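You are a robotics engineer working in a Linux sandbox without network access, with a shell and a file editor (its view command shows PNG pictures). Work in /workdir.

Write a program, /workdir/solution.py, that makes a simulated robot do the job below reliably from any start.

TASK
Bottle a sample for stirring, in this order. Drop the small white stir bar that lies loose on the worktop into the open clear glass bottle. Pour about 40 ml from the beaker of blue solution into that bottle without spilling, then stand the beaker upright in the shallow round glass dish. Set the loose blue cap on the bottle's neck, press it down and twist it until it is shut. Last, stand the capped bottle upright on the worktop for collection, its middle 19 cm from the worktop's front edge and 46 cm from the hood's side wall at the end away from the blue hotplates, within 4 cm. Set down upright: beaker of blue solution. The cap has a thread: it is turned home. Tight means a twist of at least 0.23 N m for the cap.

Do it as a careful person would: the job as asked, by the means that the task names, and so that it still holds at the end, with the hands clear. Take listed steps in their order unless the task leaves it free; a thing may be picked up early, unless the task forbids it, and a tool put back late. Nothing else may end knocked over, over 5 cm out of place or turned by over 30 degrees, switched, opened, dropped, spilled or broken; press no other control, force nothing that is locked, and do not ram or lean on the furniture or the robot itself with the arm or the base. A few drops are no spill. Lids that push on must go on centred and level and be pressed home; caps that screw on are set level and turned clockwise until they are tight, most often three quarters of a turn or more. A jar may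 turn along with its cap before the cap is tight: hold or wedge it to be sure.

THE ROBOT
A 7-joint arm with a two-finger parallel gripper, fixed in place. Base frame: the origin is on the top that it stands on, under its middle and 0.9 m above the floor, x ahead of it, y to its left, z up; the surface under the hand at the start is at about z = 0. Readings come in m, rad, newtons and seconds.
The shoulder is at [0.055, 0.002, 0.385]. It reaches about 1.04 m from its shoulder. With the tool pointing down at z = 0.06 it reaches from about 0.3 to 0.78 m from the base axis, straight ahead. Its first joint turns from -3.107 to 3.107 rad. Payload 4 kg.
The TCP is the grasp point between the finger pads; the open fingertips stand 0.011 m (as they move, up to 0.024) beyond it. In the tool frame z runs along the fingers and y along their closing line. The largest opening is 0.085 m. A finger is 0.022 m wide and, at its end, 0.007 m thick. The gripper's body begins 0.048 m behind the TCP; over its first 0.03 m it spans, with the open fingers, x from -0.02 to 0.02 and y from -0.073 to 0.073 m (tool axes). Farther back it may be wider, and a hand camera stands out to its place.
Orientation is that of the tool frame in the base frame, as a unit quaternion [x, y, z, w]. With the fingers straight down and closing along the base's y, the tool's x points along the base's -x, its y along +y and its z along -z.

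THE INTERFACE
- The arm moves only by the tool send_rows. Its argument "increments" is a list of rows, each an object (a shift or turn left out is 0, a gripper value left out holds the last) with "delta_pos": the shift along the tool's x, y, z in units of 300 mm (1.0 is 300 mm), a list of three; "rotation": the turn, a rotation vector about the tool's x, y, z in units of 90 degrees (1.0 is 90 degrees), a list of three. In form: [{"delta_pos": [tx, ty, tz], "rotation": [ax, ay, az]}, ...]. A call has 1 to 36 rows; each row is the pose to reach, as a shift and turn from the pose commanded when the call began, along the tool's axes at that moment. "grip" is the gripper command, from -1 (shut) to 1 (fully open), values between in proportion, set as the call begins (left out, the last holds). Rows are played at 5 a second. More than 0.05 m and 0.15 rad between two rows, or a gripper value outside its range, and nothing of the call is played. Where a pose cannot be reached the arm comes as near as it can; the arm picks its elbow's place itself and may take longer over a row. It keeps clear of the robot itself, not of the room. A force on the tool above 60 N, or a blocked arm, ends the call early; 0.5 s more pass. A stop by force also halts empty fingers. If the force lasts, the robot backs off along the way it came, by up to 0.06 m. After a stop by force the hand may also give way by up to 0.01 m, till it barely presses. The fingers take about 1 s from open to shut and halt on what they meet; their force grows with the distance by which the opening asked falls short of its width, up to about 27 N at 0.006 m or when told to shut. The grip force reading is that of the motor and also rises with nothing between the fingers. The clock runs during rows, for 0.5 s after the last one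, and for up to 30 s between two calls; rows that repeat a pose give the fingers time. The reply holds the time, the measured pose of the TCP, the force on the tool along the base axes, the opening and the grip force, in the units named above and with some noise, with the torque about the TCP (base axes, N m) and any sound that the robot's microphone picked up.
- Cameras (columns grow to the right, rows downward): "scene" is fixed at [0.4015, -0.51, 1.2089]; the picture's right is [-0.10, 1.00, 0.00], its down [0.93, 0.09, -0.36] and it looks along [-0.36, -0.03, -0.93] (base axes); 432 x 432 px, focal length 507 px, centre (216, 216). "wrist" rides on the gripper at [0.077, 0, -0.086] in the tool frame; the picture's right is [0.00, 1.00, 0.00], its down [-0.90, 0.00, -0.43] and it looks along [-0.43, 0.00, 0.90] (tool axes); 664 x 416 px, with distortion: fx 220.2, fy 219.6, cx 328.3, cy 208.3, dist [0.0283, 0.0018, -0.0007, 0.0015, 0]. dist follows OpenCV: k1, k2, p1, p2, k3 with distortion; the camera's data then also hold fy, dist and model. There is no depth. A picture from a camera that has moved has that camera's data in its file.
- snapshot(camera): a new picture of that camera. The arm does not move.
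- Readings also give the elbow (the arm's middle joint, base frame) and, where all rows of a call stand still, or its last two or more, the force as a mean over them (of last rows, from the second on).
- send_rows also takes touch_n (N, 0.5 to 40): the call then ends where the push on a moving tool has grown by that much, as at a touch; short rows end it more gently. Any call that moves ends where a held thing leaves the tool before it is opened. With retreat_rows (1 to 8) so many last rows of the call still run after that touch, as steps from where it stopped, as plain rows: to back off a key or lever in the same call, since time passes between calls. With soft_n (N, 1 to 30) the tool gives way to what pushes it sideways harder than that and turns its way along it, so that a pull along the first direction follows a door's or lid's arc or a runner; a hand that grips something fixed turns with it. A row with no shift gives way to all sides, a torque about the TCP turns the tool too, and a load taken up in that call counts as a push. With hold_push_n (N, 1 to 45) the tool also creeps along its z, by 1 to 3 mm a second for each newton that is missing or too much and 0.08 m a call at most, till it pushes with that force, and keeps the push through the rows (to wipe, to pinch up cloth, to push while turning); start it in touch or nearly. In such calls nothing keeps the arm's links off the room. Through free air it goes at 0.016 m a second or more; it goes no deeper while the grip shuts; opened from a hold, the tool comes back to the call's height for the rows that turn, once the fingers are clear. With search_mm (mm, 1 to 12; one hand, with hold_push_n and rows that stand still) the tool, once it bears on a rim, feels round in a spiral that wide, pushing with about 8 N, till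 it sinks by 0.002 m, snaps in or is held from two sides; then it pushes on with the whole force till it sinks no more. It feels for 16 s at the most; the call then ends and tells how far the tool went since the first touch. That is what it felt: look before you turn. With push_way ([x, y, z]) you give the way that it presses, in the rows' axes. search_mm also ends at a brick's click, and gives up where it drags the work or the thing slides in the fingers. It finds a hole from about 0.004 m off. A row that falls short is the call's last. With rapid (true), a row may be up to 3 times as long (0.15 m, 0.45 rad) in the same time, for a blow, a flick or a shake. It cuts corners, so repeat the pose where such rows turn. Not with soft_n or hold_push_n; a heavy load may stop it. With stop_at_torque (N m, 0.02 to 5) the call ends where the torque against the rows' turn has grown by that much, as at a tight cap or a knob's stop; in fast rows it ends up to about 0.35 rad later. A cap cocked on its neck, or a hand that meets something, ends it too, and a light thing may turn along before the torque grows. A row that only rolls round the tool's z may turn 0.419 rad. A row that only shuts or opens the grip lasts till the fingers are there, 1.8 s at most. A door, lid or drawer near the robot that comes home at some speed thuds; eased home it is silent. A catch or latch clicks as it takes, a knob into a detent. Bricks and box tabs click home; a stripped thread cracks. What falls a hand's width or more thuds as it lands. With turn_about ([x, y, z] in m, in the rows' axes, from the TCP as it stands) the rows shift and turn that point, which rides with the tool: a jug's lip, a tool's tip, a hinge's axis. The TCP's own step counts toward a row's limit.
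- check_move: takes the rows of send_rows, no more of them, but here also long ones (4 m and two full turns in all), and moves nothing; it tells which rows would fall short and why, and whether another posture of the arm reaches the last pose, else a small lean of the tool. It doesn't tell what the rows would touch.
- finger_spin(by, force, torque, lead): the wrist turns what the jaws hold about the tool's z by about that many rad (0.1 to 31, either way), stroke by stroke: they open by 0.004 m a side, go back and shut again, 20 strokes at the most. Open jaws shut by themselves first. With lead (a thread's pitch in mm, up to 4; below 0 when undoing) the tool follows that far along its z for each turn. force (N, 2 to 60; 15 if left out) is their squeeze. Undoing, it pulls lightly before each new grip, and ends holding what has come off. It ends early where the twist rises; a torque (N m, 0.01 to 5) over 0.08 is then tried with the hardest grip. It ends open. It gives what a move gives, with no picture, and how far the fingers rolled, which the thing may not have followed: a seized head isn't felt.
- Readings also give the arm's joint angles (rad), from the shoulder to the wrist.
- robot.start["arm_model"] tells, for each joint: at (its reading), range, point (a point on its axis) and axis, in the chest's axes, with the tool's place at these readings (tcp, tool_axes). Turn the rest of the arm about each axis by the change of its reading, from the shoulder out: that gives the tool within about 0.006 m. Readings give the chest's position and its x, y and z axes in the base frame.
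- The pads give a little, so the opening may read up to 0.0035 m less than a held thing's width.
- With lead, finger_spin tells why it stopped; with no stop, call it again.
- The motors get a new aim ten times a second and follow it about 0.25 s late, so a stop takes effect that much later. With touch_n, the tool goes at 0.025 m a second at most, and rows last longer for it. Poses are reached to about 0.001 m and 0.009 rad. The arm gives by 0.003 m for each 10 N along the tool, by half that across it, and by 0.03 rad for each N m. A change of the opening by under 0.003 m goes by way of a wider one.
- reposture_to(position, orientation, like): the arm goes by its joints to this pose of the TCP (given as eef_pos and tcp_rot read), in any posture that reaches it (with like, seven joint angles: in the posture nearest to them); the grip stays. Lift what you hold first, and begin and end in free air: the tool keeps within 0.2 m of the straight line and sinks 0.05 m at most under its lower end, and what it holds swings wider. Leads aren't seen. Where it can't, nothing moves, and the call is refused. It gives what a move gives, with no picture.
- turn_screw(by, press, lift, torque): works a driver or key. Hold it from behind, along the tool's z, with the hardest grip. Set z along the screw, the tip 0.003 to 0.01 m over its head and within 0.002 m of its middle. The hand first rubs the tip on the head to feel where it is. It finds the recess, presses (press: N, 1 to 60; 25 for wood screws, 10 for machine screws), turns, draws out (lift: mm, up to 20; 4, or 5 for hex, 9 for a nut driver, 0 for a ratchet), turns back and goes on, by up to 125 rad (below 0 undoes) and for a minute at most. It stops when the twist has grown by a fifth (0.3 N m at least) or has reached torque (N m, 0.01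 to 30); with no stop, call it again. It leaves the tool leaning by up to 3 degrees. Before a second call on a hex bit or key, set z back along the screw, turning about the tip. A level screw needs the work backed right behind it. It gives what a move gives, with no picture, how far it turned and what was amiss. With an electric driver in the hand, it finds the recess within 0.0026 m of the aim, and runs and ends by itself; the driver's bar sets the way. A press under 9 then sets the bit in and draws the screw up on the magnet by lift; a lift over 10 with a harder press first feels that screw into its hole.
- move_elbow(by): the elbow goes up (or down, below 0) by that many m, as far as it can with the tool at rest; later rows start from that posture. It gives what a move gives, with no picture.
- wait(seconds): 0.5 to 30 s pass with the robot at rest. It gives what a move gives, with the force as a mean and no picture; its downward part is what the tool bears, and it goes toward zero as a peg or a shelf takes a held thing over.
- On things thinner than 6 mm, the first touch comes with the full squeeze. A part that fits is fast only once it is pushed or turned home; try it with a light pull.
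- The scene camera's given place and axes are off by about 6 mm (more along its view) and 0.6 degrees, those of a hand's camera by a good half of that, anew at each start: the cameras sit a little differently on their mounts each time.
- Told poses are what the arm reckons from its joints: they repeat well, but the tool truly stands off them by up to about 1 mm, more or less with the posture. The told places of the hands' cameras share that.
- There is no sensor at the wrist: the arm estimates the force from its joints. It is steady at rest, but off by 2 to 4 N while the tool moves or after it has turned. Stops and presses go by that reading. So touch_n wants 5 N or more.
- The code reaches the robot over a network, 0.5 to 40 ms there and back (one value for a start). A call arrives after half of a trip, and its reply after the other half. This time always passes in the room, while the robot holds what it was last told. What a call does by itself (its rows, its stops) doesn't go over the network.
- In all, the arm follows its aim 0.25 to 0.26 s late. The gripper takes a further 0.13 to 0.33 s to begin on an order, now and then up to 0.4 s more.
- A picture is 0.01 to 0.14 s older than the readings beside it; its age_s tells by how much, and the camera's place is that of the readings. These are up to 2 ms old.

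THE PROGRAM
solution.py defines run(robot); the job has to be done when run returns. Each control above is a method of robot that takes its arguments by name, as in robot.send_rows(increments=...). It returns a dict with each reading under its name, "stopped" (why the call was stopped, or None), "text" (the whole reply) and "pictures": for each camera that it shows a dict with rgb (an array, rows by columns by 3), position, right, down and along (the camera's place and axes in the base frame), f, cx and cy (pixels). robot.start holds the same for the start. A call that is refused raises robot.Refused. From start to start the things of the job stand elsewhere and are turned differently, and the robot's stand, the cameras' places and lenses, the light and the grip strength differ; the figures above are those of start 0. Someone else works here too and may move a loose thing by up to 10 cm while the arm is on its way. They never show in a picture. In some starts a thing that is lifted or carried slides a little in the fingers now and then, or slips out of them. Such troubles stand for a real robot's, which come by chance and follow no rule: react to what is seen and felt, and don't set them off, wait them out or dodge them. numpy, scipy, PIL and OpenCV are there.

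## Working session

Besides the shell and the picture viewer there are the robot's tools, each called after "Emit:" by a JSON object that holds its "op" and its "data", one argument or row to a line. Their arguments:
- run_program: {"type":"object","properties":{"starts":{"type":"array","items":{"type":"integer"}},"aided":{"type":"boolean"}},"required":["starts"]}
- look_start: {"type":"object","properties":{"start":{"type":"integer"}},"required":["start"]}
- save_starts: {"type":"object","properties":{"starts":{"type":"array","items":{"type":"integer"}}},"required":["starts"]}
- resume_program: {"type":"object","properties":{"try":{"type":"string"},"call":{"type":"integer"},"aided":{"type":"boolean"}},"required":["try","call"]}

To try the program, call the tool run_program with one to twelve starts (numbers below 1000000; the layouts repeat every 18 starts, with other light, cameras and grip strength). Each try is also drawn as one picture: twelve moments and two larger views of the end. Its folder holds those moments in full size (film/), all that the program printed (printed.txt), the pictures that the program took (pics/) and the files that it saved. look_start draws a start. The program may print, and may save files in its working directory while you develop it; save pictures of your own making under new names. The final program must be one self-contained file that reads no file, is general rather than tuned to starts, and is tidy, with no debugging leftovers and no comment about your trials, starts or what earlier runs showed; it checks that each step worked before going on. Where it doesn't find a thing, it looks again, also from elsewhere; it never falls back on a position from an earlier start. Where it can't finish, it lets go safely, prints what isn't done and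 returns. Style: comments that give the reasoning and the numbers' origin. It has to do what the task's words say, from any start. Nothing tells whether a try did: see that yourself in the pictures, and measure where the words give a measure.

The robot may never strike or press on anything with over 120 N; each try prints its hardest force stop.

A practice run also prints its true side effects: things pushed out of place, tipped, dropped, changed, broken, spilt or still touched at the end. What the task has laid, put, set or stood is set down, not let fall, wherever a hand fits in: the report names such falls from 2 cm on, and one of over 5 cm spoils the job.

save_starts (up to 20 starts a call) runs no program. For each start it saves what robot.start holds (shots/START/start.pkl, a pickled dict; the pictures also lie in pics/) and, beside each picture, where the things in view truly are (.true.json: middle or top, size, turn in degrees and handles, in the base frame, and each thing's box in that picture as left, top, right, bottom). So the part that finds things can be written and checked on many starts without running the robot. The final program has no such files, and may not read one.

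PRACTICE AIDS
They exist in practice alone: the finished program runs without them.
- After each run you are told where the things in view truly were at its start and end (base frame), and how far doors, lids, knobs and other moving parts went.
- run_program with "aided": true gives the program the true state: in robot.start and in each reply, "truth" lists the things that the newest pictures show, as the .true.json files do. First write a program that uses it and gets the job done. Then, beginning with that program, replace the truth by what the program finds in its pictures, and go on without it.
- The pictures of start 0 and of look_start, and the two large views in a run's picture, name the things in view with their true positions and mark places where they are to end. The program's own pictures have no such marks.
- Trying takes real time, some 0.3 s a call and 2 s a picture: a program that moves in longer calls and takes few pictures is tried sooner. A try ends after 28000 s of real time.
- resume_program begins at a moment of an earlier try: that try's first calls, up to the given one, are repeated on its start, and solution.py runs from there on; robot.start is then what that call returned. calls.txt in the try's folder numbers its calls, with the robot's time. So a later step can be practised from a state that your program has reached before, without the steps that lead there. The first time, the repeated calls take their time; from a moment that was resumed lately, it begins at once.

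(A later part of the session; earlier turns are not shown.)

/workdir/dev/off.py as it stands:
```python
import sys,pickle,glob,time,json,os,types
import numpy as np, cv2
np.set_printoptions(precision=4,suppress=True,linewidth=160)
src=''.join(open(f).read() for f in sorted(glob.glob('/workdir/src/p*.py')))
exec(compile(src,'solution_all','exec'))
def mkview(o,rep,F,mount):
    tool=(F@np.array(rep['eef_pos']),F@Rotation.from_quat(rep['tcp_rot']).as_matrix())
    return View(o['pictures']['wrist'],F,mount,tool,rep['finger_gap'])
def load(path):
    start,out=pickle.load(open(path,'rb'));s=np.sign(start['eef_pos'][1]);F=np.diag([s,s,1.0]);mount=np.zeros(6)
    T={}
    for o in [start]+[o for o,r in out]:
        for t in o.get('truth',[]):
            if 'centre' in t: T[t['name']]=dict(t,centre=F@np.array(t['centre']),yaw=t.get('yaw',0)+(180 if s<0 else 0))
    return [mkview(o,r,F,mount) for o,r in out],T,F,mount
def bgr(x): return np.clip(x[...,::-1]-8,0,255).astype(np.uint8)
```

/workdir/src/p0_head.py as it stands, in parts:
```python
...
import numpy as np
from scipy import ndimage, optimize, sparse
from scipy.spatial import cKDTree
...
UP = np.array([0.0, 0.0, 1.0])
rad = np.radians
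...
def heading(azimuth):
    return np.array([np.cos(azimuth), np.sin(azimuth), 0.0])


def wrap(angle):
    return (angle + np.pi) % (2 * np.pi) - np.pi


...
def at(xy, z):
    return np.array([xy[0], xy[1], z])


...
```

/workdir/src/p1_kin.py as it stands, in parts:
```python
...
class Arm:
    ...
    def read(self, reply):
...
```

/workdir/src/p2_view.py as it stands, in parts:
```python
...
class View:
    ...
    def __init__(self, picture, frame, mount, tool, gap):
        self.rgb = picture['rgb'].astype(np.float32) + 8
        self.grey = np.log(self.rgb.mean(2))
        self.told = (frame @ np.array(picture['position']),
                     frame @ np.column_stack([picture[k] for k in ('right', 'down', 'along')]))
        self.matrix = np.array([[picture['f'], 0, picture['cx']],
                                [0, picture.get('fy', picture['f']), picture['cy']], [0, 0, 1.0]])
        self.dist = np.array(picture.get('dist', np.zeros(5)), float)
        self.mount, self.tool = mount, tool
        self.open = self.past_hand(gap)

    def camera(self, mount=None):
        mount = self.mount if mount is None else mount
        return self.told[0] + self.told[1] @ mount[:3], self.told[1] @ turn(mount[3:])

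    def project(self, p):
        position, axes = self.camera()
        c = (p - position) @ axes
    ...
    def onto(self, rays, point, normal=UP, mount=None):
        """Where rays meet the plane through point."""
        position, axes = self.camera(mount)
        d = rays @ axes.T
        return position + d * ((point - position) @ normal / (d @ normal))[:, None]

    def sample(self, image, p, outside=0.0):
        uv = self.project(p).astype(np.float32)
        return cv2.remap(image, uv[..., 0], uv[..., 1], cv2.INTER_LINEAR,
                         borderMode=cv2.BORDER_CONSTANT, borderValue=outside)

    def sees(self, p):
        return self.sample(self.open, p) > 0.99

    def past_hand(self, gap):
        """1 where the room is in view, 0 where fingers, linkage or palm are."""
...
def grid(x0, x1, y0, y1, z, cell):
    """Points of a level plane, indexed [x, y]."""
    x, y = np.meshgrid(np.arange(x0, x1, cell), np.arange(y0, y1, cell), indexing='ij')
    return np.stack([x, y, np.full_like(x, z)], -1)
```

View /workdir/view/a.png

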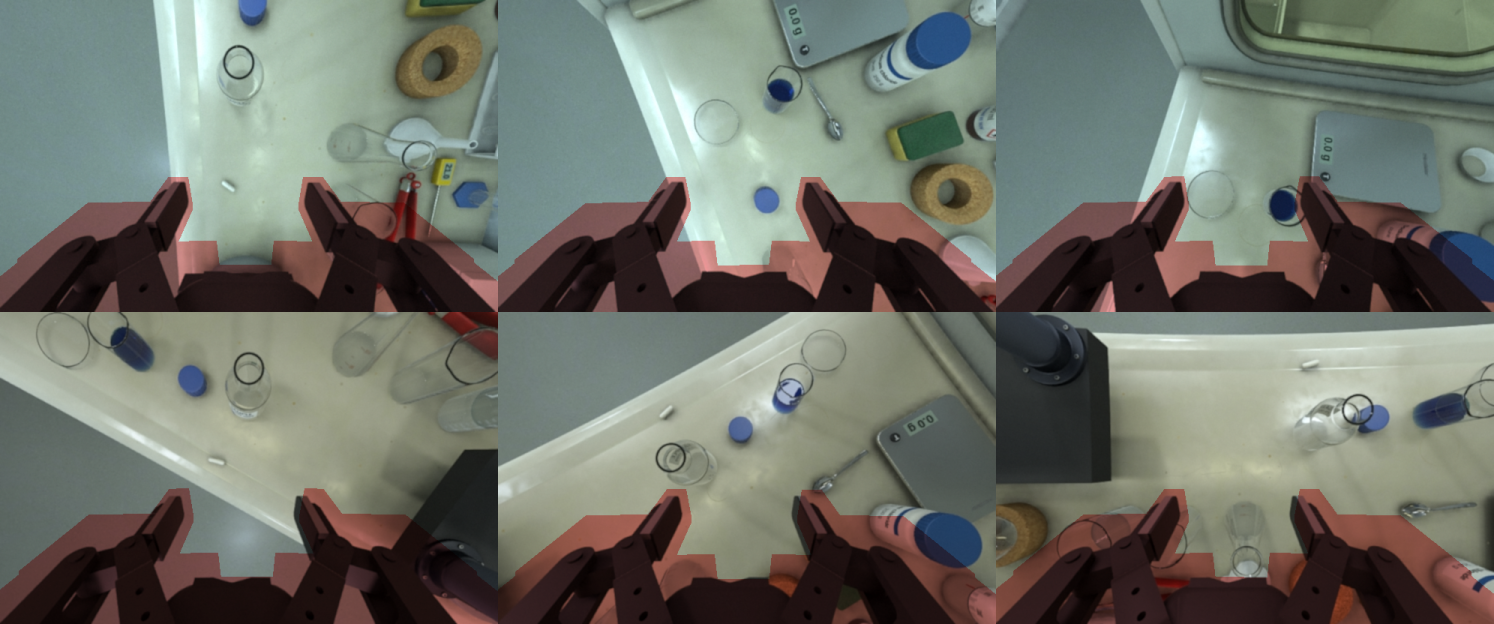

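```bash
cd /workdir; cat > dev/measure.py <<'E'
exec(open('/workdir/dev/off.py').read())
def circle_pts(c,r,ang,axes=np.eye(3)):
    return c+r[...,None]*(np.cos(ang)[...,None]*axes[:,0]+np.sin(ang)[...,None]*axes[:,1])
def trace(v,c,r,w,band):
    px=np.linalg.norm(c-v.camera()[0])/220; w=max(w,1.6*px); st=px/3
    ang=np.linspace(0,2*np.pi,90,endpoint=False); off=np.arange(-band-2*w,band+2*w,st)
    P=circle_pts(c,(r+off)[None,:]+0*ang[:,None],ang[:,None]+0*off)
    g=v.sample(v.grey,P); ok=v.sees(P).all(1)
    g=ndimage.uniform_filter1d(g,max(1,int(round(w/st))),axis=1); k=int(round(1.1*w/st))
    s=np.minimum(np.roll(g,k,1),np.roll(g,-k,1))-g; s[:,np.abs(off)>band]=-1
    i=s.argmax(1); a=np.arange(len(ang)); best=s[a,i]
    wgt=np.clip(s-0.5*best[:,None],0,None)*(np.abs(off-off[i][:,None])<w); o=(wgt*off).sum(1)/(wgt.sum(1)+1e-9)
    ok&=best>0.04
    return v.rays(v.project(circle_pts(c,r+o[ok],ang[ok]))) if ok.sum()>35 else None, np.median(best[ok]) if ok.any() else 0
import sys
for n in (5,14,15,3,7,12):
    V,T,F,m=load(f'/workdir/runs/007_start{n}/survey.pkl')
    names=['sample bottle','beaker of blue solution','glass dish','conical flask']
    X=np.array([[*T[k]['centre'][:2],T[k]['foot_top_z'][1],r] for k,r in zip(names,(0.0175,0.027,0.043,0.017))]); X0=X.copy()
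    for band in (0.007,0.003,0.002):
        obs=[(v,j)+trace(v,X[j,:3],X[j,3],(0.003,0.002,0.001,0.002)[j],band) for v in V for j in range(4)]; obs=[o for o in obs if o[2] is not None]
        def res(x):
            Y=x[6:].reshape(4,4); out=[x[:3]/0.003,x[3:6]/0.006,(Y-X0).ravel()/0.02]
            for v,j,rays,_ in obs:
                p=v.onto(rays,Y[j,:3],mount=x[:6]); out.append((np.linalg.norm(p-Y[j,:3],axis=1)-Y[j,3])/0.0005)
            return np.concatenate(out)
        s=optimize.least_squares(res,np.r_[m,X.ravel()],loss='soft_l1',x_scale=0.001); m[:]=s.x[:6]; X=s.x[6:].reshape(4,4)
    print(n,'mount',m*1000,'rms',np.median(np.abs(s.fun))*0.5)
    for j in range(4): print('   ',names[j][:8],(X[j,:3]-X0[j,:3])*1000,X[j,2:]*1000,np.array([o[3] for o in obs if o[1]==j]).round(2))
E
python3 dev/measure.py; python3 - <<'E'
exec(open('/workdir/dev/off.py').read())
rows=[]
for n in (5,14,15,3,7,12):
    V,T,F,m=load(f'/workdir/runs/007_start{n}/survey.pkl'); c=T['long stir bar']['centre']
    G=grid(c[0]-0.04,c[0]+0.04,c[1]-0.04,c[1]+0.04,0.006,0.0008)[:100,:100]
    rows.append(np.hstack([bgr(v.sample(v.rgb,G)) for v in V]))
cv2.imwrite('/workdir/view/a.png',np.hstack([np.vstack(rows[:3]),np.vstack(rows[3:])]))
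E
```

```text
5 mount [ 0.2873  1.5533 -0.4222 -2.9309  0.0117 -3.6081] rms 0.2552405133746105
    sample b [ 0.5924 -0.1662  1.9981] [137.9981  16.9658] [0.7  0.68 0.68 0.7 ]
    beaker o [ 0.6701 -0.7026  0.7445] [76.7445 27.0985] [0.28 0.28]
    glass di [ 1.1088 -1.0566  1.2972] [15.2972 43.0281] [0.17 0.11 0.14 0.13 0.16]
    conical  [-169.2319   31.3743  167.0157] [312.0157   3.2322] [0.29]
14 mount [ 2.1367 -1.4705 -7.3554 -5.991   0.5508  0.8016] rms 0.19732311742150405
    sample b [ 0.42   -0.0764  2.1566] [138.1566  16.9723] [0.83 0.86 0.93 0.95]
    beaker o [0.9469 0.6799 1.3126] [77.3126 26.9933] [0.48 0.62 0.47 0.38]
    glass di [ 0.7588 -0.0801 -0.4886] [13.5114 43.232 ] [0.21 0.14 0.21]
    conical  [-186.2996   37.5488  190.3718] [335.3718   1.7778] [0.27]
15 mount [ 2.0505 -3.3571 -0.4074 -0.6459  7.6812  0.0062] rms 0.23795298351678457
    sample b [0.5672 1.7527 2.2922] [138.2922  17.1557] [0.77 0.69 0.78 0.79]
    beaker o [0.6157 1.0663 1.1597] [80.1597 26.5618] [0.39 0.43 0.26 0.27]
    glass di [0.5854 1.7328 1.9327] [15.9327 43.0989] [0.17 0.12 0.09 0.14 0.17]
    conical  [-137.0606   28.946   136.1251] [281.1251   5.9947] [0.34]
3 mount [ 1.2321  1.2305  5.9574 -8.2161 -5.0765  2.1895] rms 0.22972794137484168
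    sample b [ 0.3069 -0.1931  2.2481] [138.2481  16.9967] [0.77 0.8  0.86 0.82]
    beaker o [-0.24    0.6479  1.4059] [77.4059 27.0557] [0.51 0.58 0.3  0.37]
    glass di [ 0.6705 -0.6337  0.4015] [14.4015 43.112 ] [0.21 0.17 0.13 0.17]
    conical  [-184.1115   32.9606  176.1484] [321.1484   2.037 ] [0.21]
7 mount [ 5.7814 -1.2301 -8.049  -2.4247  1.38    4.0016] rms 0.26264832936753746
    sample b [0.1414 0.5734 2.4984] [138.4984  16.9861] [0.63 0.63 0.61]
    beaker o [-0.4037  0.9282  1.3769] [77.3769 27.1325] [0.29 0.41 0.53 0.26 0.34]
    glass di [ 0.7034 -0.421   1.9635] [15.9635 43.1007] [0.15 0.14 0.1  0.14]
    conical  [-92.4004  -3.2839 160.6273] [305.6273   2.9066] [0.11]
12 mount [-5.1348 -1.9959  2.4586 -5.7357  1.6751  2.8669] rms 0.28135761739390974
    sample b [-0.1177  0.2691  3.2029] [139.2029  17.0736] [0.93 0.93 1.02 1.1 ]
    beaker o [-1.3105  1.0627  2.5989] [78.5989 27.169 ] [0.59 0.66 0.51 0.4 ]
    glass di [-0.0023 -1.0706  0.6479] [18.6479 43.1463] [0.26 0.2  0.17 0.21 0.24]
    conical  [-185.3393   36.1178  175.3377] [320.3377   2.2599] [0.28]
```

View /workdir/view/a.png

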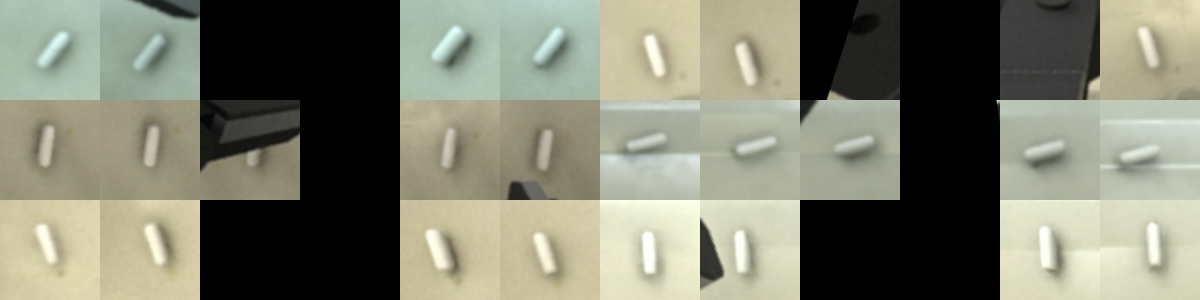

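```bash
cd /workdir; python3 - <<'E'
exec(open('/workdir/dev/off.py').read())
rows=[]
for n in (5,14,7):
    V,T,F,m=load(f'/workdir/runs/007_start{n}/survey.pkl'); w=1.12 if n==7 else 1.07
    G=grid(-0.28,0.2,w-0.25,w+0.15,0.0,0.002)[:240,:200]
    ims=[bgr(V[i].sample(V[i].rgb,G)) for i in (2,3,4)]
    for im in ims:
        im[::8,125]=(0,0,255); im[52,::8]=(0,0,255)
    rows.append(np.hstack([cv2.resize(np.ascontiguousarray(im.transpose(1,0,2)[::-1]),None,fx=1.4,fy=1.4) for im in ims]))
cv2.imwrite('/workdir/view/a.png',np.vstack(rows))
E
```

```text
(no output)
```

View /workdir/view/a.png

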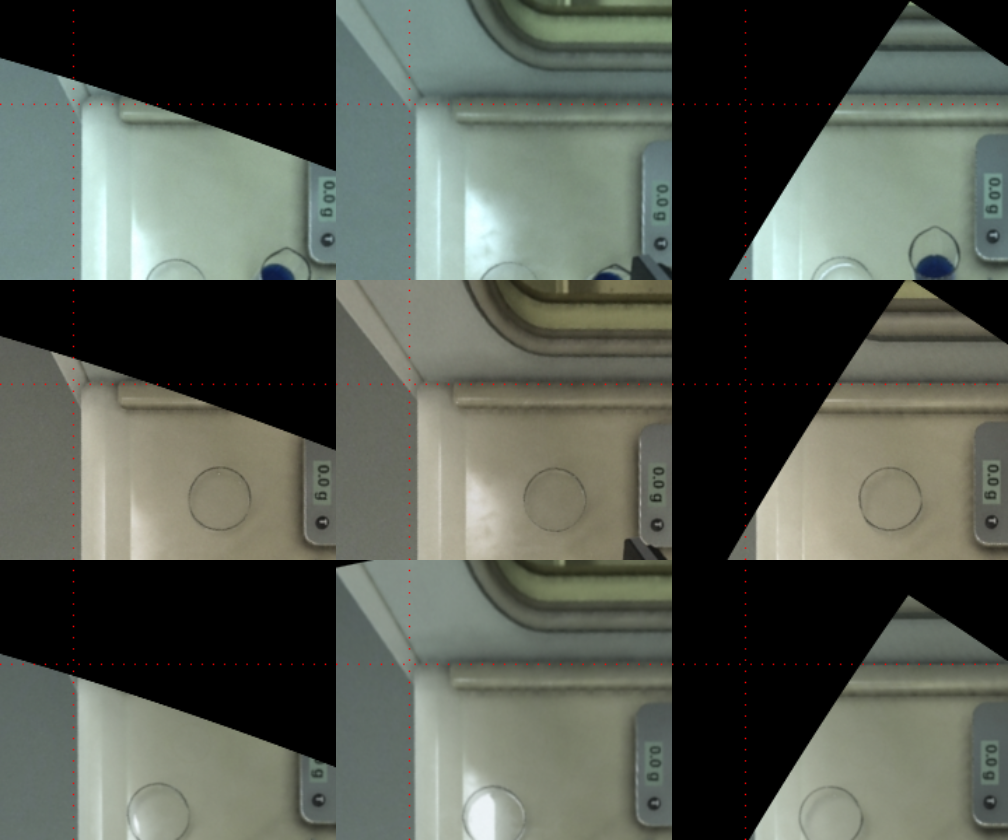

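```bash
cd /workdir; cat > dev/measure2.py <<'E'
exec(open('/workdir/dev/measure.py').read().split('import sys\nfor n')[0])
def calib(V,T,m):
    names=['sample bottle','beaker of blue solution','glass dish']
    X=np.array([[*T[k]['centre'][:2],T[k]['foot_top_z'][1]+0.001,r] for k,r in zip(names,(0.017,0.027,0.043))]); X0=X.copy()
    for band in (0.007,0.003,0.002):
        obs=[(v,j)+trace(v,X[j,:3],X[j,3],(0.003,0.002,0.001)[j],band) for v in V for j in range(3)]; obs=[o for o in obs if o[2] is not None]
        def res(x):
            Y=x[6:].reshape(3,4); out=[x[:3]/0.003,x[3:6]/0.006,(Y-X0).ravel()/0.02]
            for v,j,rays,_ in obs:
                p=v.onto(rays,Y[j,:3],mount=x[:6]); out.append((np.linalg.norm(p-Y[j,:3],axis=1)-Y[j,3])/0.0005)
            return np.concatenate(out)
        s=optimize.least_squares(res,np.r_[m,X.ravel()],loss='soft_l1',x_scale=0.001); m[:]=s.x[:6]; X=s.x[6:].reshape(3,4)
    return X
def blue(v): return np.log(v.rgb[...,2]/v.rgb[...,0])
def outline(v,c,thr):
    b=blue(v); b=b-np.median(b[:200,200:460]); M=(b>thr).astype(np.uint8); n,lab=cv2.connectedComponents(M); u=v.project(c).round().astype(int)
    if not(0<=u[0]<664 and 0<=u[1]<416) or lab[u[1],u[0]]==0: return None
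    M=cv2.resize(b*cv2.dilate((lab==lab[u[1],u[0]]).astype(np.uint8),np.ones((3,3))),None,fx=4,fy=4,interpolation=cv2.INTER_LINEAR)>thr
    C=max(cv2.findContours(M.astype(np.uint8),cv2.RETR_EXTERNAL,cv2.CHAIN_APPROX_NONE)[0],key=len)[::4,0]/4-0.375
    ok=v.open[C[:,1].round().astype(int).clip(0,415),C[:,0].round().astype(int).clip(0,663)]>0
    return v.rays(C[ok]) if ok.mean()>0.9 else None, np.median(b[lab==lab[u[1],u[0]]])
def sil(v,rays,xy,r,z0,z1):
    a=v.onto(rays,UP*z0)[:,:2]-xy; b=v.onto(rays,UP*z1)[:,:2]-xy; d=b-a; t=np.clip(-(a*d).sum(1)/(d*d).sum(1),0,1)
    return np.linalg.norm(a+t[:,None]*d,axis=1)-r
if __name__=='__main__':
  for n in (5,14,15,3,7,12):
    V,T,F,m=load(f'/workdir/runs/007_start{n}/survey.pkl'); X=calib(V,T,m)
    for name,z1,thr in (('cap',0.026,0.35),('beaker of blue solution',0.043,0.45)):
        c=T[name]['centre']; O=[(v,outline(v,at(c,z1*0.8),thr)) for v in V]; O=[(v,o) for v,o in O if o and o[0] is not None]
        s=optimize.least_squares(lambda x:np.concatenate([sil(v,o[0],x[:2],*x[2:]) for v,o in O])/0.0005,[c[0],c[1],0.024,0.002,z1],loss='cauchy',x_scale=0.001)
        print(n,name[:6],(s.x[:2]-c[:2])*1000,s.x[2:]*1000,np.median(np.abs(s.fun))*0.5,np.round([o[1] for v,o in O],2))
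E
python3 dev/measure2.py; python3 - <<'E'
exec(open('/workdir/dev/measure2.py').read().split("if __name__")[0])
F=np.eye(3); m=np.zeros(6); ims=[]
for tag in ('grip','down'):
    _,o,r=pickle.load(open(f'/workdir/runs/006_start6/s_{tag}.pkl','rb')); v=mkview(o,r,F,m); v.open[:]=1
    ims.append(cv2.resize(bgr(v.rgb[170:370,225:425]),None,fx=3,fy=3,interpolation=cv2.INTER_CUBIC))
cv2.imwrite('/workdir/view/a.png',np.hstack(ims))
E
```

```text
5 cap [ 0.6883 -0.6452] [22.5759  4.0439 27.0665] 0.3980714641556894 [0.72 0.77 0.67 0.64 0.52]
5 beaker [ 0.7714 -1.1798] [24.0634  8.1472 39.6538] 0.6978971346976379 [1.1  0.88]
14 cap [ 0.6002 -0.3688] [22.7511  3.6941 26.9396] 0.38283873448979183 [0.74 0.76 0.71 0.66 0.55]
14 beaker [-0.4093  2.0923] [24.0691  4.3447 35.7515] 1.3217496205845705 [0.96 0.89 0.61]
15 cap [0.4374 1.8565] [22.5465  4.609  27.6198] 0.519166607516365 [0.72 0.75 0.67 0.65 0.53]
15 beaker [-0.8776  0.6279] [21.8955  4.7051 47.6471] 1.5584044506163681 [1.02 0.97 0.68]
3 cap [ 0.5067 -0.5804] [22.6411  4.2962 27.3708] 0.31039080325532403 [0.76 0.7  0.65 0.56]
3 beaker [-0.5838  0.7163] [24.3483 40.7619 40.7619] 0.19659842711655315 [1.17 1.12]
7 cap [0.1801 0.3387] [22.6286  4.9137 27.9536] 0.47149149390210765 [0.82 0.71 0.58 0.59]
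7 beaker [-0.8469  0.8169] [23.7974  8.5052 42.3207] 0.5503376582453208 [1.18 0.8  0.56]
12 cap [-0.2853 -0.2586] [22.8154  4.867  28.7287] 0.44909610274852446 [0.65 0.76 0.7  0.65 0.57]
12 beaker [-1.5707  0.6898] [24.1924  7.7594 43.5275] 0.7269736274287327 [1.06 0.97 0.61]
```

View /workdir/view/a.png

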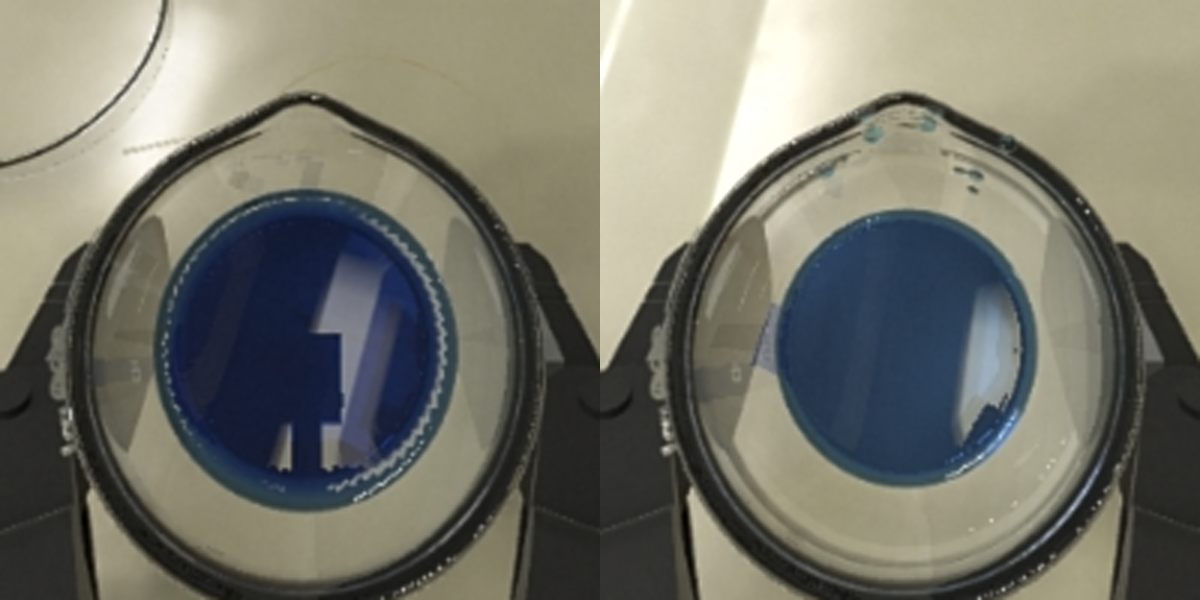

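```bash
cd /workdir; cat > src/p3_find.py <<'E'

# Seen from above, a glass rim is a dark ring: its radius, its height over the worktop, the
# width of its line, and the contrast (log of brightness) that the line has at the least.
Ring = namedtuple('Ring', 'radius top width contrast')
RINGS = {'bottle': Ring(0.0170, 0.138, 0.003, 0.45),
         'beaker': Ring(0.0270, 0.077, 0.002, 0.18),
         'dish': Ring(0.0431, 0.0155, 0.001, 0.06)}
CAP_RADIUS, CAP_TOP = 0.0226, 0.027
BAR_LENGTH, BAR_RADIUS = 0.033, 0.005

Sighting = namedtuple('Sighting', 'view centre score rays angle', defaults=(None, 0.0))
ROUND = np.linspace(0, 2 * np.pi, 90, endpoint=False)


def circle(centre, radii, axes=np.eye(3)):
    """Points round a centre, indexed [angle, radius]."""
    spokes = np.cos(ROUND)[:, None] * axes[:, 0] + np.sin(ROUND)[:, None] * axes[:, 1]
    return centre + spokes[:, None] * np.asarray(radii)[..., None]


def annulus(inner, outer, cell):
    n = int(outer / cell) + 1
    r = np.hypot(*np.mgrid[-n:n + 1, -n:n + 1]) * cell
    kernel = ((r >= inner) & (r <= outer)).astype(np.float32)
    return kernel / kernel.sum()


def masked_mean(image, seen, kernel, least=0.5):
    part = cv2.filter2D(seen, -1, kernel, borderType=cv2.BORDER_CONSTANT)
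    total = cv2.filter2D(image * seen, -1, kernel, borderType=cv2.BORDER_CONSTANT)
    return np.where(part > least, total / np.maximum(part, least), np.nan)


def peaks(score, least, count, apart):
    score = np.nan_to_num(score, nan=-1)
    spots = np.argwhere((score == ndimage.maximum_filter(score, apart)) & (score > least))
    return [tuple(i) for i in sorted(spots, key=lambda i: -score[tuple(i)])[:count]]


def trace_ring(view, centre, ring, band, axes=np.eye(3)):
    """Along each spoke, the darkest line within band of the ring: its radius and its
    contrast, which is nan where the spoke is hidden."""
    pixel = np.linalg.norm(centre - view.camera()[0]) / view.matrix[0, 0]
    width, step = max(ring.width, 1.6 * pixel), pixel / 3
    offsets = np.arange(-band - 2 * width, band + 2 * width, step)
    spokes = circle(centre, ring.radius + offsets, axes)
    grey = ndimage.uniform_filter1d(view.sample(view.grey, spokes), int(width / step) | 1, axis=1)
    flank = int(round(1.1 * width / step))
    dark = np.minimum(np.roll(grey, flank, 1), np.roll(grey, -flank, 1)) - grey
    dark[:, np.abs(offsets) > band] = -1
    contrast, place = dark.max(1), offsets[dark.argmax(1)]
    weight = np.maximum(dark - 0.5 * contrast[:, None], 0) * (np.abs(offsets - place[:, None]) < width) + 1e-9
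    radii = ring.radius + (weight * offsets).sum(1) / weight.sum(1)
    return radii, np.where(view.sees(spokes).all(1), contrast, np.nan)


def fit_ring(view, centre, ring, axes=np.eye(3), band=0.004, loose=0.01, least=0.5):
    """The ring nearest to centre, or None. Its size tells its distance; loose is how far
    (m, one sigma) it may lie off the plane through centre."""
    guess, normal = centre, axes[:, 2]
    pixel = np.linalg.norm(centre - view.camera()[0]) / view.matrix[0, 0]
    noise = max(0.0003, 0.35 * pixel)
    for reach in (band, 0.002):
        radii, contrast = trace_ring(view, centre, ring, reach, axes)
        seen, good = np.isfinite(contrast), np.nan_to_num(contrast) > 0.4 * ring.contrast
        if seen.mean() < least or good.sum() < 0.5 * seen.sum():
            return None
        rays = view.rays(view.project(circle(centre, radii[:, None], axes)[good, 0]))

        def misfit(c):
            off = np.linalg.norm(view.onto(rays, c, normal) - c, axis=1) - ring.radius
            return np.r_[off / noise, 3 * (c - guess) @ normal / loose]

        fit = optimize.least_squares(misfit, centre, loss='cauchy', x_scale=0.001, max_nfev=15)
        centre, inside = fit.x, np.abs(fit.fun[:-1]) < 2
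    strength = min(1.0, np.median(contrast[seen]) / ring.contrast)
    return Sighting(view, centre, inside.sum() / seen.sum() * strength ** 2, rays[inside])


def ring_sightings(view, name, area):
    ring, cell = RINGS[name], 0.0015
    plane = grid(*area, ring.top, cell)
    seen = view.sees(plane).astype(np.float32)
    lines = cv2.morphologyEx(view.sample(view.grey, plane), cv2.MORPH_BLACKHAT, np.ones((5, 5), np.uint8))
    lines = np.minimum(lines / (1.5 * ring.contrast), 1)
    on, inner, outer = (masked_mean(lines, seen, annulus(r - 0.0015, r + 0.0015, cell))
                        for r in ring.radius + np.array([0, -0.006, 0.006]))
    found = []
    for spot in peaks(on - (inner + outer) / 2, 0.12, 4, 9):
        sighting = fit_ring(view, plane[spot], ring)
        if sighting and sighting.score > 0.5 and abs(sighting.centre[2] - ring.top) < 0.015:
            # The known height tells the distance better than the ring's size in one picture.
            ray = (sighting.centre - view.camera()[0]) @ view.camera()[1]
            found.append(sighting._replace(centre=view.onto(ray[None], UP * ring.top)[0]))
    return found


def spout_evidence(sighting, axes=np.eye(3)):
    """For each direction, how far the beaker's rim bulges there (the spout stands out by 4.5 mm)."""
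    ring = RINGS['beaker']
    radii, contrast = trace_ring(sighting.view, sighting.centre, ring._replace(radius=ring.radius + 0.002),
                                 0.004, axes)
    good = np.nan_to_num(contrast) > 0.4 * ring.contrast
    bulge = np.where(good, radii - np.median(radii[good]), 0) if good.any() else np.zeros(len(ROUND))
    return (ndimage.gaussian_filter1d(bulge, 2, mode='wrap') - ndimage.gaussian_filter1d(bulge, 12, mode='wrap'))


def blue_outline(view, centre, radii, level, axes=np.eye(3)):
    """Rays to where, going outward along each spoke, the blue ends."""
    spokes = circle(centre, radii, axes)
    blue = view.sample(view.blue, spokes)
    edge = (blue[:, :-1] > level) & (blue[:, 1:] <= level) & (view.sees(spokes)[:, 1:])
    rows = np.flatnonzero(edge.any(1))
    last = edge.shape[1] - 1 - edge[rows, ::-1].argmax(1)
    share = (blue[rows, last] - level) / (blue[rows, last] - blue[rows, last + 1])
    points = spokes[rows, last] + share[:, None] * (spokes[rows, last + 1] - spokes[rows, last])
    return view.rays(view.project(points)) if len(rows) else np.zeros((0, 3))


def cap_sightings(view, area, top=CAP_TOP):
    """Blue patches whose outline is that of an upright cylinder of the cap's size."""
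    cell = 0.002
    plane = grid(*area, top, cell)
    seen = view.sees(plane).astype(np.float32)
    blue = (view.sample(view.blue, plane) > 0.3).astype(np.float32)
    score = (masked_mean(blue, seen, annulus(0, 0.02, cell), 0.6)
             - 0.7 * masked_mean(blue, seen, annulus(0.025, 0.033, cell), 0.3))
    found = []
    for spot in peaks(ndimage.gaussian_filter(np.nan_to_num(score), 1), 0.5, 3, 15):
        rays = blue_outline(view, plane[spot], np.arange(0.012, 0.042, 0.0005), 0.33)
        if len(rays) < 45:
            continue
        upper, lower = view.onto(rays, UP * top)[:, :2], view.onto(rays, UP * (top - 0.023))[:, :2]

        def misfit(xy):
            way = lower - upper
            share = np.clip(((xy - upper) * way).sum(1) / (way * way).sum(1), 0, 1)
            return (np.linalg.norm(upper + share[:, None] * way - xy, axis=1) - CAP_RADIUS) / 0.0007

        fit = optimize.least_squares(misfit, plane[spot][:2], loss='cauchy', x_scale=0.001, max_nfev=15)
        centre = at(fit.x, top)
        # The solution is much darker than the cap's top.
        face, around = (np.median(view.sample(view.rgb[..., 2], circle(centre, r))) for r in ([0.012], [0.045]))
        score = (np.abs(fit.fun) < 2).mean() * min(1.0, face / around / 0.75) ** 2
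        if score > 0.55:
            found.append(Sighting(view, centre, score, rays))
    return found


def bar_contrast(view, centres, angle):
    """By how much a bar-shaped patch at each centre outshines the dullest-looking of its two
    sides and two ends. White shows best against the cream worktop in the blue channel."""
    along, across = heading(angle), heading(angle + np.pi / 2)

    def mean(us, vs):
        patch = np.array([u * along + v * across for u in us for v in vs])
        return view.sample(view.white, centres[:, None] + patch).mean(1)

    length, width = np.linspace(-0.012, 0.012, 9), (-0.002, 0, 0.002)
    halves = mean(length[:5], width), mean(length[4:], width)
    sides = [mean(length, (s * 0.0065, s * 0.008)) for s in (-1, 1)]
    ends = [mean((s * 0.0185, s * 0.02), width) for s in (-1, 1)]
    tips = [mean((s * 0.013, s * 0.0145), width) for s in (-1, 1)]
    body = (halves[0] + halves[1]) / 2
    parts = np.array([body - sides[0], body - sides[1], tips[0] - ends[0], tips[1] - ends[1]])
    return np.minimum(parts.min(0), np.minimum(*halves) - np.maximum(*sides)), parts.mean(0)


def bar_sightings(view, area):
    cell = 0.002
    plane = grid(*area, 0.007, cell)
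    seen = ndimage.minimum_filter(view.sees(plane), 15)
    white = view.sample(view.white, plane)
    bright = cv2.blur(cv2.morphologyEx(white, cv2.MORPH_TOPHAT, np.ones((9, 9), np.uint8)), (5, 5))
    found = []
    for spot in peaks(bright * seen, 0.04, 25, 9):
        centre, angles = plane[spot], rad(np.arange(0, 180, 15))
        for reach in (0.012, 0.002):
            trials = centre + grid(-reach, reach * 1.01, -reach, reach * 1.01, 0, reach / 5).reshape(-1, 3)
            weakest, mean = np.array([bar_contrast(view, trials, a) for a in angles]).transpose(1, 0, 2)
            i, j = np.unravel_index(np.argmax(mean + (weakest if reach > 0.01 else 0)), mean.shape)
            centre, angle, angles = trials[j], angles[i], angles[i] + rad(np.arange(-10, 11, 2))
            if weakest[i, j] < 0.02:
                break
        # The bar is no yellower than its surroundings, and these are worktop: not much darker.
        tint = np.median(view.sample(view.blue, circle(centre, [0.002])))
        around = np.median(view.sample(view.white, circle(centre, [0.025])))
        if weakest[i, j] > 0.04 and -0.05 < tint < 0.3 and around > np.log(view.worktop[2]) - 0.4:
            if all(np.linalg.norm(centre - s.centre) > 0.01 for s in found):
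                found.append(Sighting(view, centre, min(1.0, (weakest[i, j] + mean[i, j]) / 0.4), None, angle))
    return found


def sightings(view, name, area):
    if name == 'cap':
        return cap_sightings(view, area)
    if name == 'bar':
        return bar_sightings(view, area)
    found = ring_sightings(view, name, area)
    if name == 'beaker':
        # Of all beakers, the one with blue below its rim.
        found = [s for s in found if view.sample(view.blue, circle(at(s.centre, 0.02), [0.008, 0.016])).mean() > 0.15]
    return found


def agreeing(found, views, within):
    """The sightings of the place that most views agree on; a view that shows
    the place with nothing there counts against it."""
    best, best_score = [], 0.0
    for s in found:
        group = [max(near, key=lambda t: t.score) for v in views
                 if (near := [t for t in found if t.view is v and np.linalg.norm(t.centre - s.centre) < within])]
        showing = sum(bool(v.sees(circle(s.centre, [0.03])).all()) for v in views if all(t.view is not v for t in group))
        score = sum(t.score for t in group) - 0.25 * showing
        if len(group) >= 2 and score > best_score:
            best, best_score = group, score
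    return best


def calibrate(mount, groups):
    """Fits the camera's mount and the rings' centres to all sightings. The mount is known to
    about 3 mm (6 along the view) and 0.35 degrees; one sighting is worth three points of 0.3 mm."""
    centres = np.array([np.mean([s.centre for s in group], 0) for _, group in groups])

    def misfit(x):
        out = [x[:6] / [0.003, 0.003, 0.006, 0.006, 0.006, 0.006]]
        for (name, group), centre in zip(groups, x[6:].reshape(-1, 3)):
            out.append([(centre[2] - RINGS[name].top) / 0.0015])
            for s in group:
                off = np.linalg.norm(s.view.onto(s.rays, centre, UP, x[:6]) - centre, axis=1) - RINGS[name].radius
                out.append(np.arcsinh(off / 0.0007) * 0.7 / 0.3 * np.sqrt(3 / len(off)))
        return np.concatenate(out)

    x = optimize.least_squares(misfit, np.r_[mount, centres.ravel()], x_scale=0.001, max_nfev=20).x
    mount[:] = x[:6]
    return x[6:].reshape(-1, 3)


def strongest_step(profile, width):
    """Index and size of the greatest rise from one stretch of a profile to the next."""
    mean = np.convolve(profile, np.ones(width) / width, 'valid')
    rise = np.nan_to_num(mean[width:] - mean[:-width], nan=-9)
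    return rise.argmax() + width, rise.max()


def median_where_seen(view, image, plane, axis):
    seen = view.sees(plane)
    values = np.ma.median(np.ma.array(view.sample(image, plane), mask=~seen), axis).filled(np.nan)
    return np.where(seen.sum(axis) >= 12, values, np.nan)


def front_edge(views):
    """x of the step from the dull floor up to the bright worktop, or None."""
    found = []
    for view in views:
        for y in (0.3, 0.5, 0.7):
            plane = grid(-0.4, 0.0, y, y + 0.2, 0.0, 0.002)
            i, rise = strongest_step(median_where_seen(view, view.grey, plane, 1), 6)
            if rise > 0.15:
                found.append(plane[i, 0, 0])
    if len(found) < 3 or np.median(np.abs(found - np.median(found))) > 0.01:
        return None
    # The edge is rounded, so that what shows of it ends some 5 mm short.
    return np.median(found) - 0.005


def side_wall(views, front):
    """y of the step from the cream worktop to the grey wall, or None.
    A cream bead 15 mm high runs along the wall's foot."""
    best = None, 0.04
    for view in views:
        plane = grid(front + 0.08, front + 0.28, 0.8, 1.35, 0.015, 0.002)
        i, rise = strongest_step(median_where_seen(view, view.blue, plane, 0), 15)
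        if rise > best[1]:
            best = plane[0, i, 1], rise
    return best[0]

E
python3 - <<'E'
s=open('/workdir/src/p0_head.py').read()
s="from collections import namedtuple\n\n"+s.replace("optimize, sparse","optimize")
open('/workdir/src/p0_head.py','w').write(s)
s=open('/workdir/src/p2_view.py').read()
s=s.replace("""        self.open = self.past_hand(gap)
""","""        self.open = self.past_hand(gap)
        # The worktop's colour takes the camera's colour cast out of what counts as blue.
        floor = grid(-0.08, 0.14, 0.25, 1.0, 0.0, 0.01)
        colours = self.sample(self.rgb, floor)[self.sees(floor)]
        self.worktop = np.median(colours if len(colours) > 20 else self.rgb[self.open > 0], 0)
        self.white = np.log(self.rgb[..., 2])
        self.blue = np.log(self.rgb[..., 2] / self.rgb[..., 0] * self.worktop[0] / self.worktop[2])
""")
open('/workdir/src/p2_view.py','w').write(s)
E
cat > dev/tfind.py <<'E'
exec(open('/workdir/dev/off.py').read())
NAMES={'bottle':'sample bottle','beaker':'beaker of blue solution','dish':'glass dish','cap':'cap','bar':'long stir bar'}
AREA=(-0.2,0.3,0.15,1.06)
for path in sys.argv[1:]:
    V,T,F,m=load(path); t=time.time(); print(path)
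    found={k:[s for v in V for s in sightings(v,k,AREA)] for k in RINGS}
    G=[(k,agreeing(found[k],V,0.012)) for k in RINGS]; C=dict(zip(RINGS,calibrate(m,G)))
    for k in ('cap','bar'):
        found[k]=[s for v in V for s in sightings(v,k,AREA)]; g=agreeing(found[k],V,0.007); G.append((k,g)); C[k]=np.median([s.centre for s in g],0) if g else np.zeros(3)
    for k,g in G:
        ex=''
        if k=='bar': ex=np.round([(np.degrees(s.angle)-T[NAMES[k]]['yaw']+90)%180-90 for s in g])
        if k=='beaker':
            e=sum(spout_evidence(s._replace(centre=C[k])) for s in g); ex=(round(np.degrees(wrap(ROUND[e.argmax()]-rad(T[NAMES[k]]['yaw']+180)))),round(e.max()*1000,1))
        print('  ',k,((C[k]-T[NAMES[k]]['centre'])[:2]*1000).round(1),round(C[k][2]*1000,1),np.round([s.score for s in g],2),'others',np.round(sorted([s.score for s in found[k] if not any(s is t for t in g)])[::-1][:4],2),ex)
    f=front_edge(V); print('   mount',(m*1000).round(1),'front %.3f wall %.3f'%(f,side_wall(V,f)),'t %.1f'%(time.time()-t))
E
python3 dev/tfind.py runs/007_start*/survey.pkl
```

```text
runs/007_start12/survey.pkl
   bottle [-0.2  0.2] 137.7 [1.   1.   1.   0.98] others [] 
   beaker [-1.6  1.1] 77.3 [0.64 0.57 0.68 0.89] others [] (-2, np.float64(3.4))
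   dish [-0. -1.] 17.3 [1.   0.93 0.94 0.91 0.81] others [0.64 0.62 0.6  0.53] 
   cap [-0.6 -0.1] 27.0 [0.73 0.89 0.98 0.98 0.88] others [] 
   bar [-1.8 -1. ] 7.0 [1. 1. 1.] others [1. 1. 1. 1.] [-1.  5.  1.]
   mount [-5.2 -2.   3.9 -5.7  1.9  2.2] front -0.171 wall 1.064 t 18.5
runs/007_start14/survey.pkl
   bottle [ 0.4 -0.1] 138.2 [0.99 1.   0.98 1.  ] others [] 
   beaker [1.  0.8] 77.6 [0.7  0.66 0.63 0.86] others [] (2, np.float64(4.1))
   dish [ 0.8 -0.4] 14.5 [0.97 0.88 0.99] others [0.76 0.67] 
   cap [ 0.5 -0.4] 27.0 [0.91 0.91 0.98 1.   0.97] others [0.66] 
   bar [ 0.6 -0.2] 7.0 [1. 1. 1. 1.] others [1. 1. 1. 1.] [0. 1. 1. 0.]
   mount [ 2.  -1.1 -7.5 -4.6  0.9  1.1] front -0.170 wall 1.064 t 19.3
runs/007_start15/survey.pkl
   bottle [0.5 1.7] 137.7 [0.97 1.   0.98 0.98] others [] 
   beaker [0.3 1.2] 78.4 [0.58 0.52 0.61 0.68] others [] (-2, np.float64(4.2))
   dish [0.5 1.8] 15.3 [0.88 0.88 0.86 0.99 0.98] others [0.64 0.64 0.52] 
   cap [-0.1  1.7] 27.0 [0.81 0.99 1.   1.   0.98] others [0.6] 
   bar [-0.4  1. ] 7.0 [1. 1. 1. 1.] others [1. 1. 1. 1.] [-2.  2.  5.  2.]
   mount [ 2.1 -3.5  0.1 -1.2  7.7 -0.5] front -0.171 wall 1.068 t 21.3
runs/007_start3/survey.pkl
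   bottle [ 0.3 -0.2] 138.3 [0.98 0.98 0.99 0.99] others [] 
   beaker [-0.5  0.8] 77.6 [0.62 0.7  0.78 0.64] others [] (-3, np.float64(3.2))
   dish [ 0.7 -0.7] 14.8 [1.   0.97 0.91 0.99] others [0.81 0.69] 
   cap [-0.1 -0.6] 27.0 [1.   0.94 1.   1.   0.99] others [] 
   bar [ 0.8 -0.8] 7.0 [1. 1. 1.] others [1. 1. 1. 1.] [0. 0. 0.]
   mount [ 1.1  1.5  5.8 -7.4 -4.9  2.6] front -0.170 wall 1.064 t 21.0
runs/007_start5/survey.pkl
   bottle [ 0.6 -0.2] 138.0 [1.   1.   0.96 1.  ] others [] 
   beaker [ 0.6 -0.9] 76.9 [0.56 0.56] others [] (0, np.float64(3.0))
   dish [ 1.2 -1. ] 15.3 [0.99 0.91 0.5  0.94 0.96] others [0.63 0.53] 
   cap [ 0.5 -0.7] 27.0 [1.   0.94 1.   1.   1.  ] others [] 
   bar [-0.6 -1.8] 7.0 [1. 1. 1. 1.] others [1. 1. 1. 1.] [-2. -2. -2.  1.]
   mount [ 0.3  1.6 -0.5 -2.8 -0.  -3.3] front -0.169 wall 1.064 t 19.1
runs/007_start7/survey.pkl
   bottle [0.1 0.6] 138.1 [1.   1.   0.97] others [] 
   beaker [-0.6  1. ] 77.1 [0.65 0.63 0.66 0.86 0.87] others [] (1, np.float64(4.2))
   dish [ 0.6 -0.3] 15.3 [0.97 0.96 0.78 0.97] others [0.78 0.71 0.59 0.56] 
   cap [0.  0.7] 27.0 [0.86 1.   1.   0.73] others [0.68] 
   bar [-1.6  1.2] 7.0 [1.  1.  1.  0.9] others [1. 1. 1. 1.] [0. 0. 0. 0.]
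   mount [ 5.6 -1.4 -7.8 -3.2  1.8  3.9] front -0.171 wall 1.114 t 20.3solution_all:547: RuntimeWarning: invalid value encountered in scalar divide
```

```bash
cd /workdir; cat > dev/tbar.py <<'E'
exec(open('/workdir/dev/off.py').read())
AREA=(-0.15,0.27,0.15,1.04); tiles=[]
for path in sys.argv[1:]:
    V,T,F,m=load(path); t=time.time()
    found={k:[s for v in V for s in sightings(v,k,AREA)] for k in RINGS}; t1=time.time()
    G=[(k,agreeing(found[k],V,0.012)) for k in RINGS]; calibrate(m,G); t2=time.time()
    B=[s for v in V for s in sightings(v,'bar',AREA)]; print(path,t1-t,t2-t1,time.time()-t2,len(B))
    for s in B:
        c=s.centre; true=np.linalg.norm(c-T['long stir bar']['centre'])<0.008
        if true or s.score>0.5:
            im=bgr(s.view.sample(s.view.rgb,grid(c[0]-0.035,c[0]+0.036,c[1]-0.035,c[1]+0.036,0.007,0.001)[:70,:70])).copy()
            cv2.putText(im,'%.2f'%s.score,(0,10),0,0.35,(0,160,0) if true else (0,0,255),1); tiles.append(im)
tiles=tiles[:108]
while len(tiles)%18: tiles.append(tiles[0]*0)
cv2.imwrite('/workdir/view/a.png',np.vstack([np.hstack(tiles[i:i+18]) for i in range(0,len(tiles),18)]))
E
python3 dev/tbar.py runs/007_start*/survey.pkl
```

```text
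runs/007_start12/survey.pkl 8.781562805175781 0.287217378616333 12.257104635238647 41
runs/007_start14/survey.pkl 7.97143030166626 0.23700523376464844 11.481377124786377 45
runs/007_start15/survey.pkl 7.7759034633636475 0.2717859745025635 10.85163426399231 40
runs/007_start3/survey.pkl 7.880636215209961 0.22348237037658691 12.184562921524048 43
runs/007_start5/survey.pkl 7.443577289581299 0.142669677734375 10.518288373947144 36
runs/007_start7/survey.pkl 7.395587921142578 0.22935247421264648 10.846675395965576 47
```

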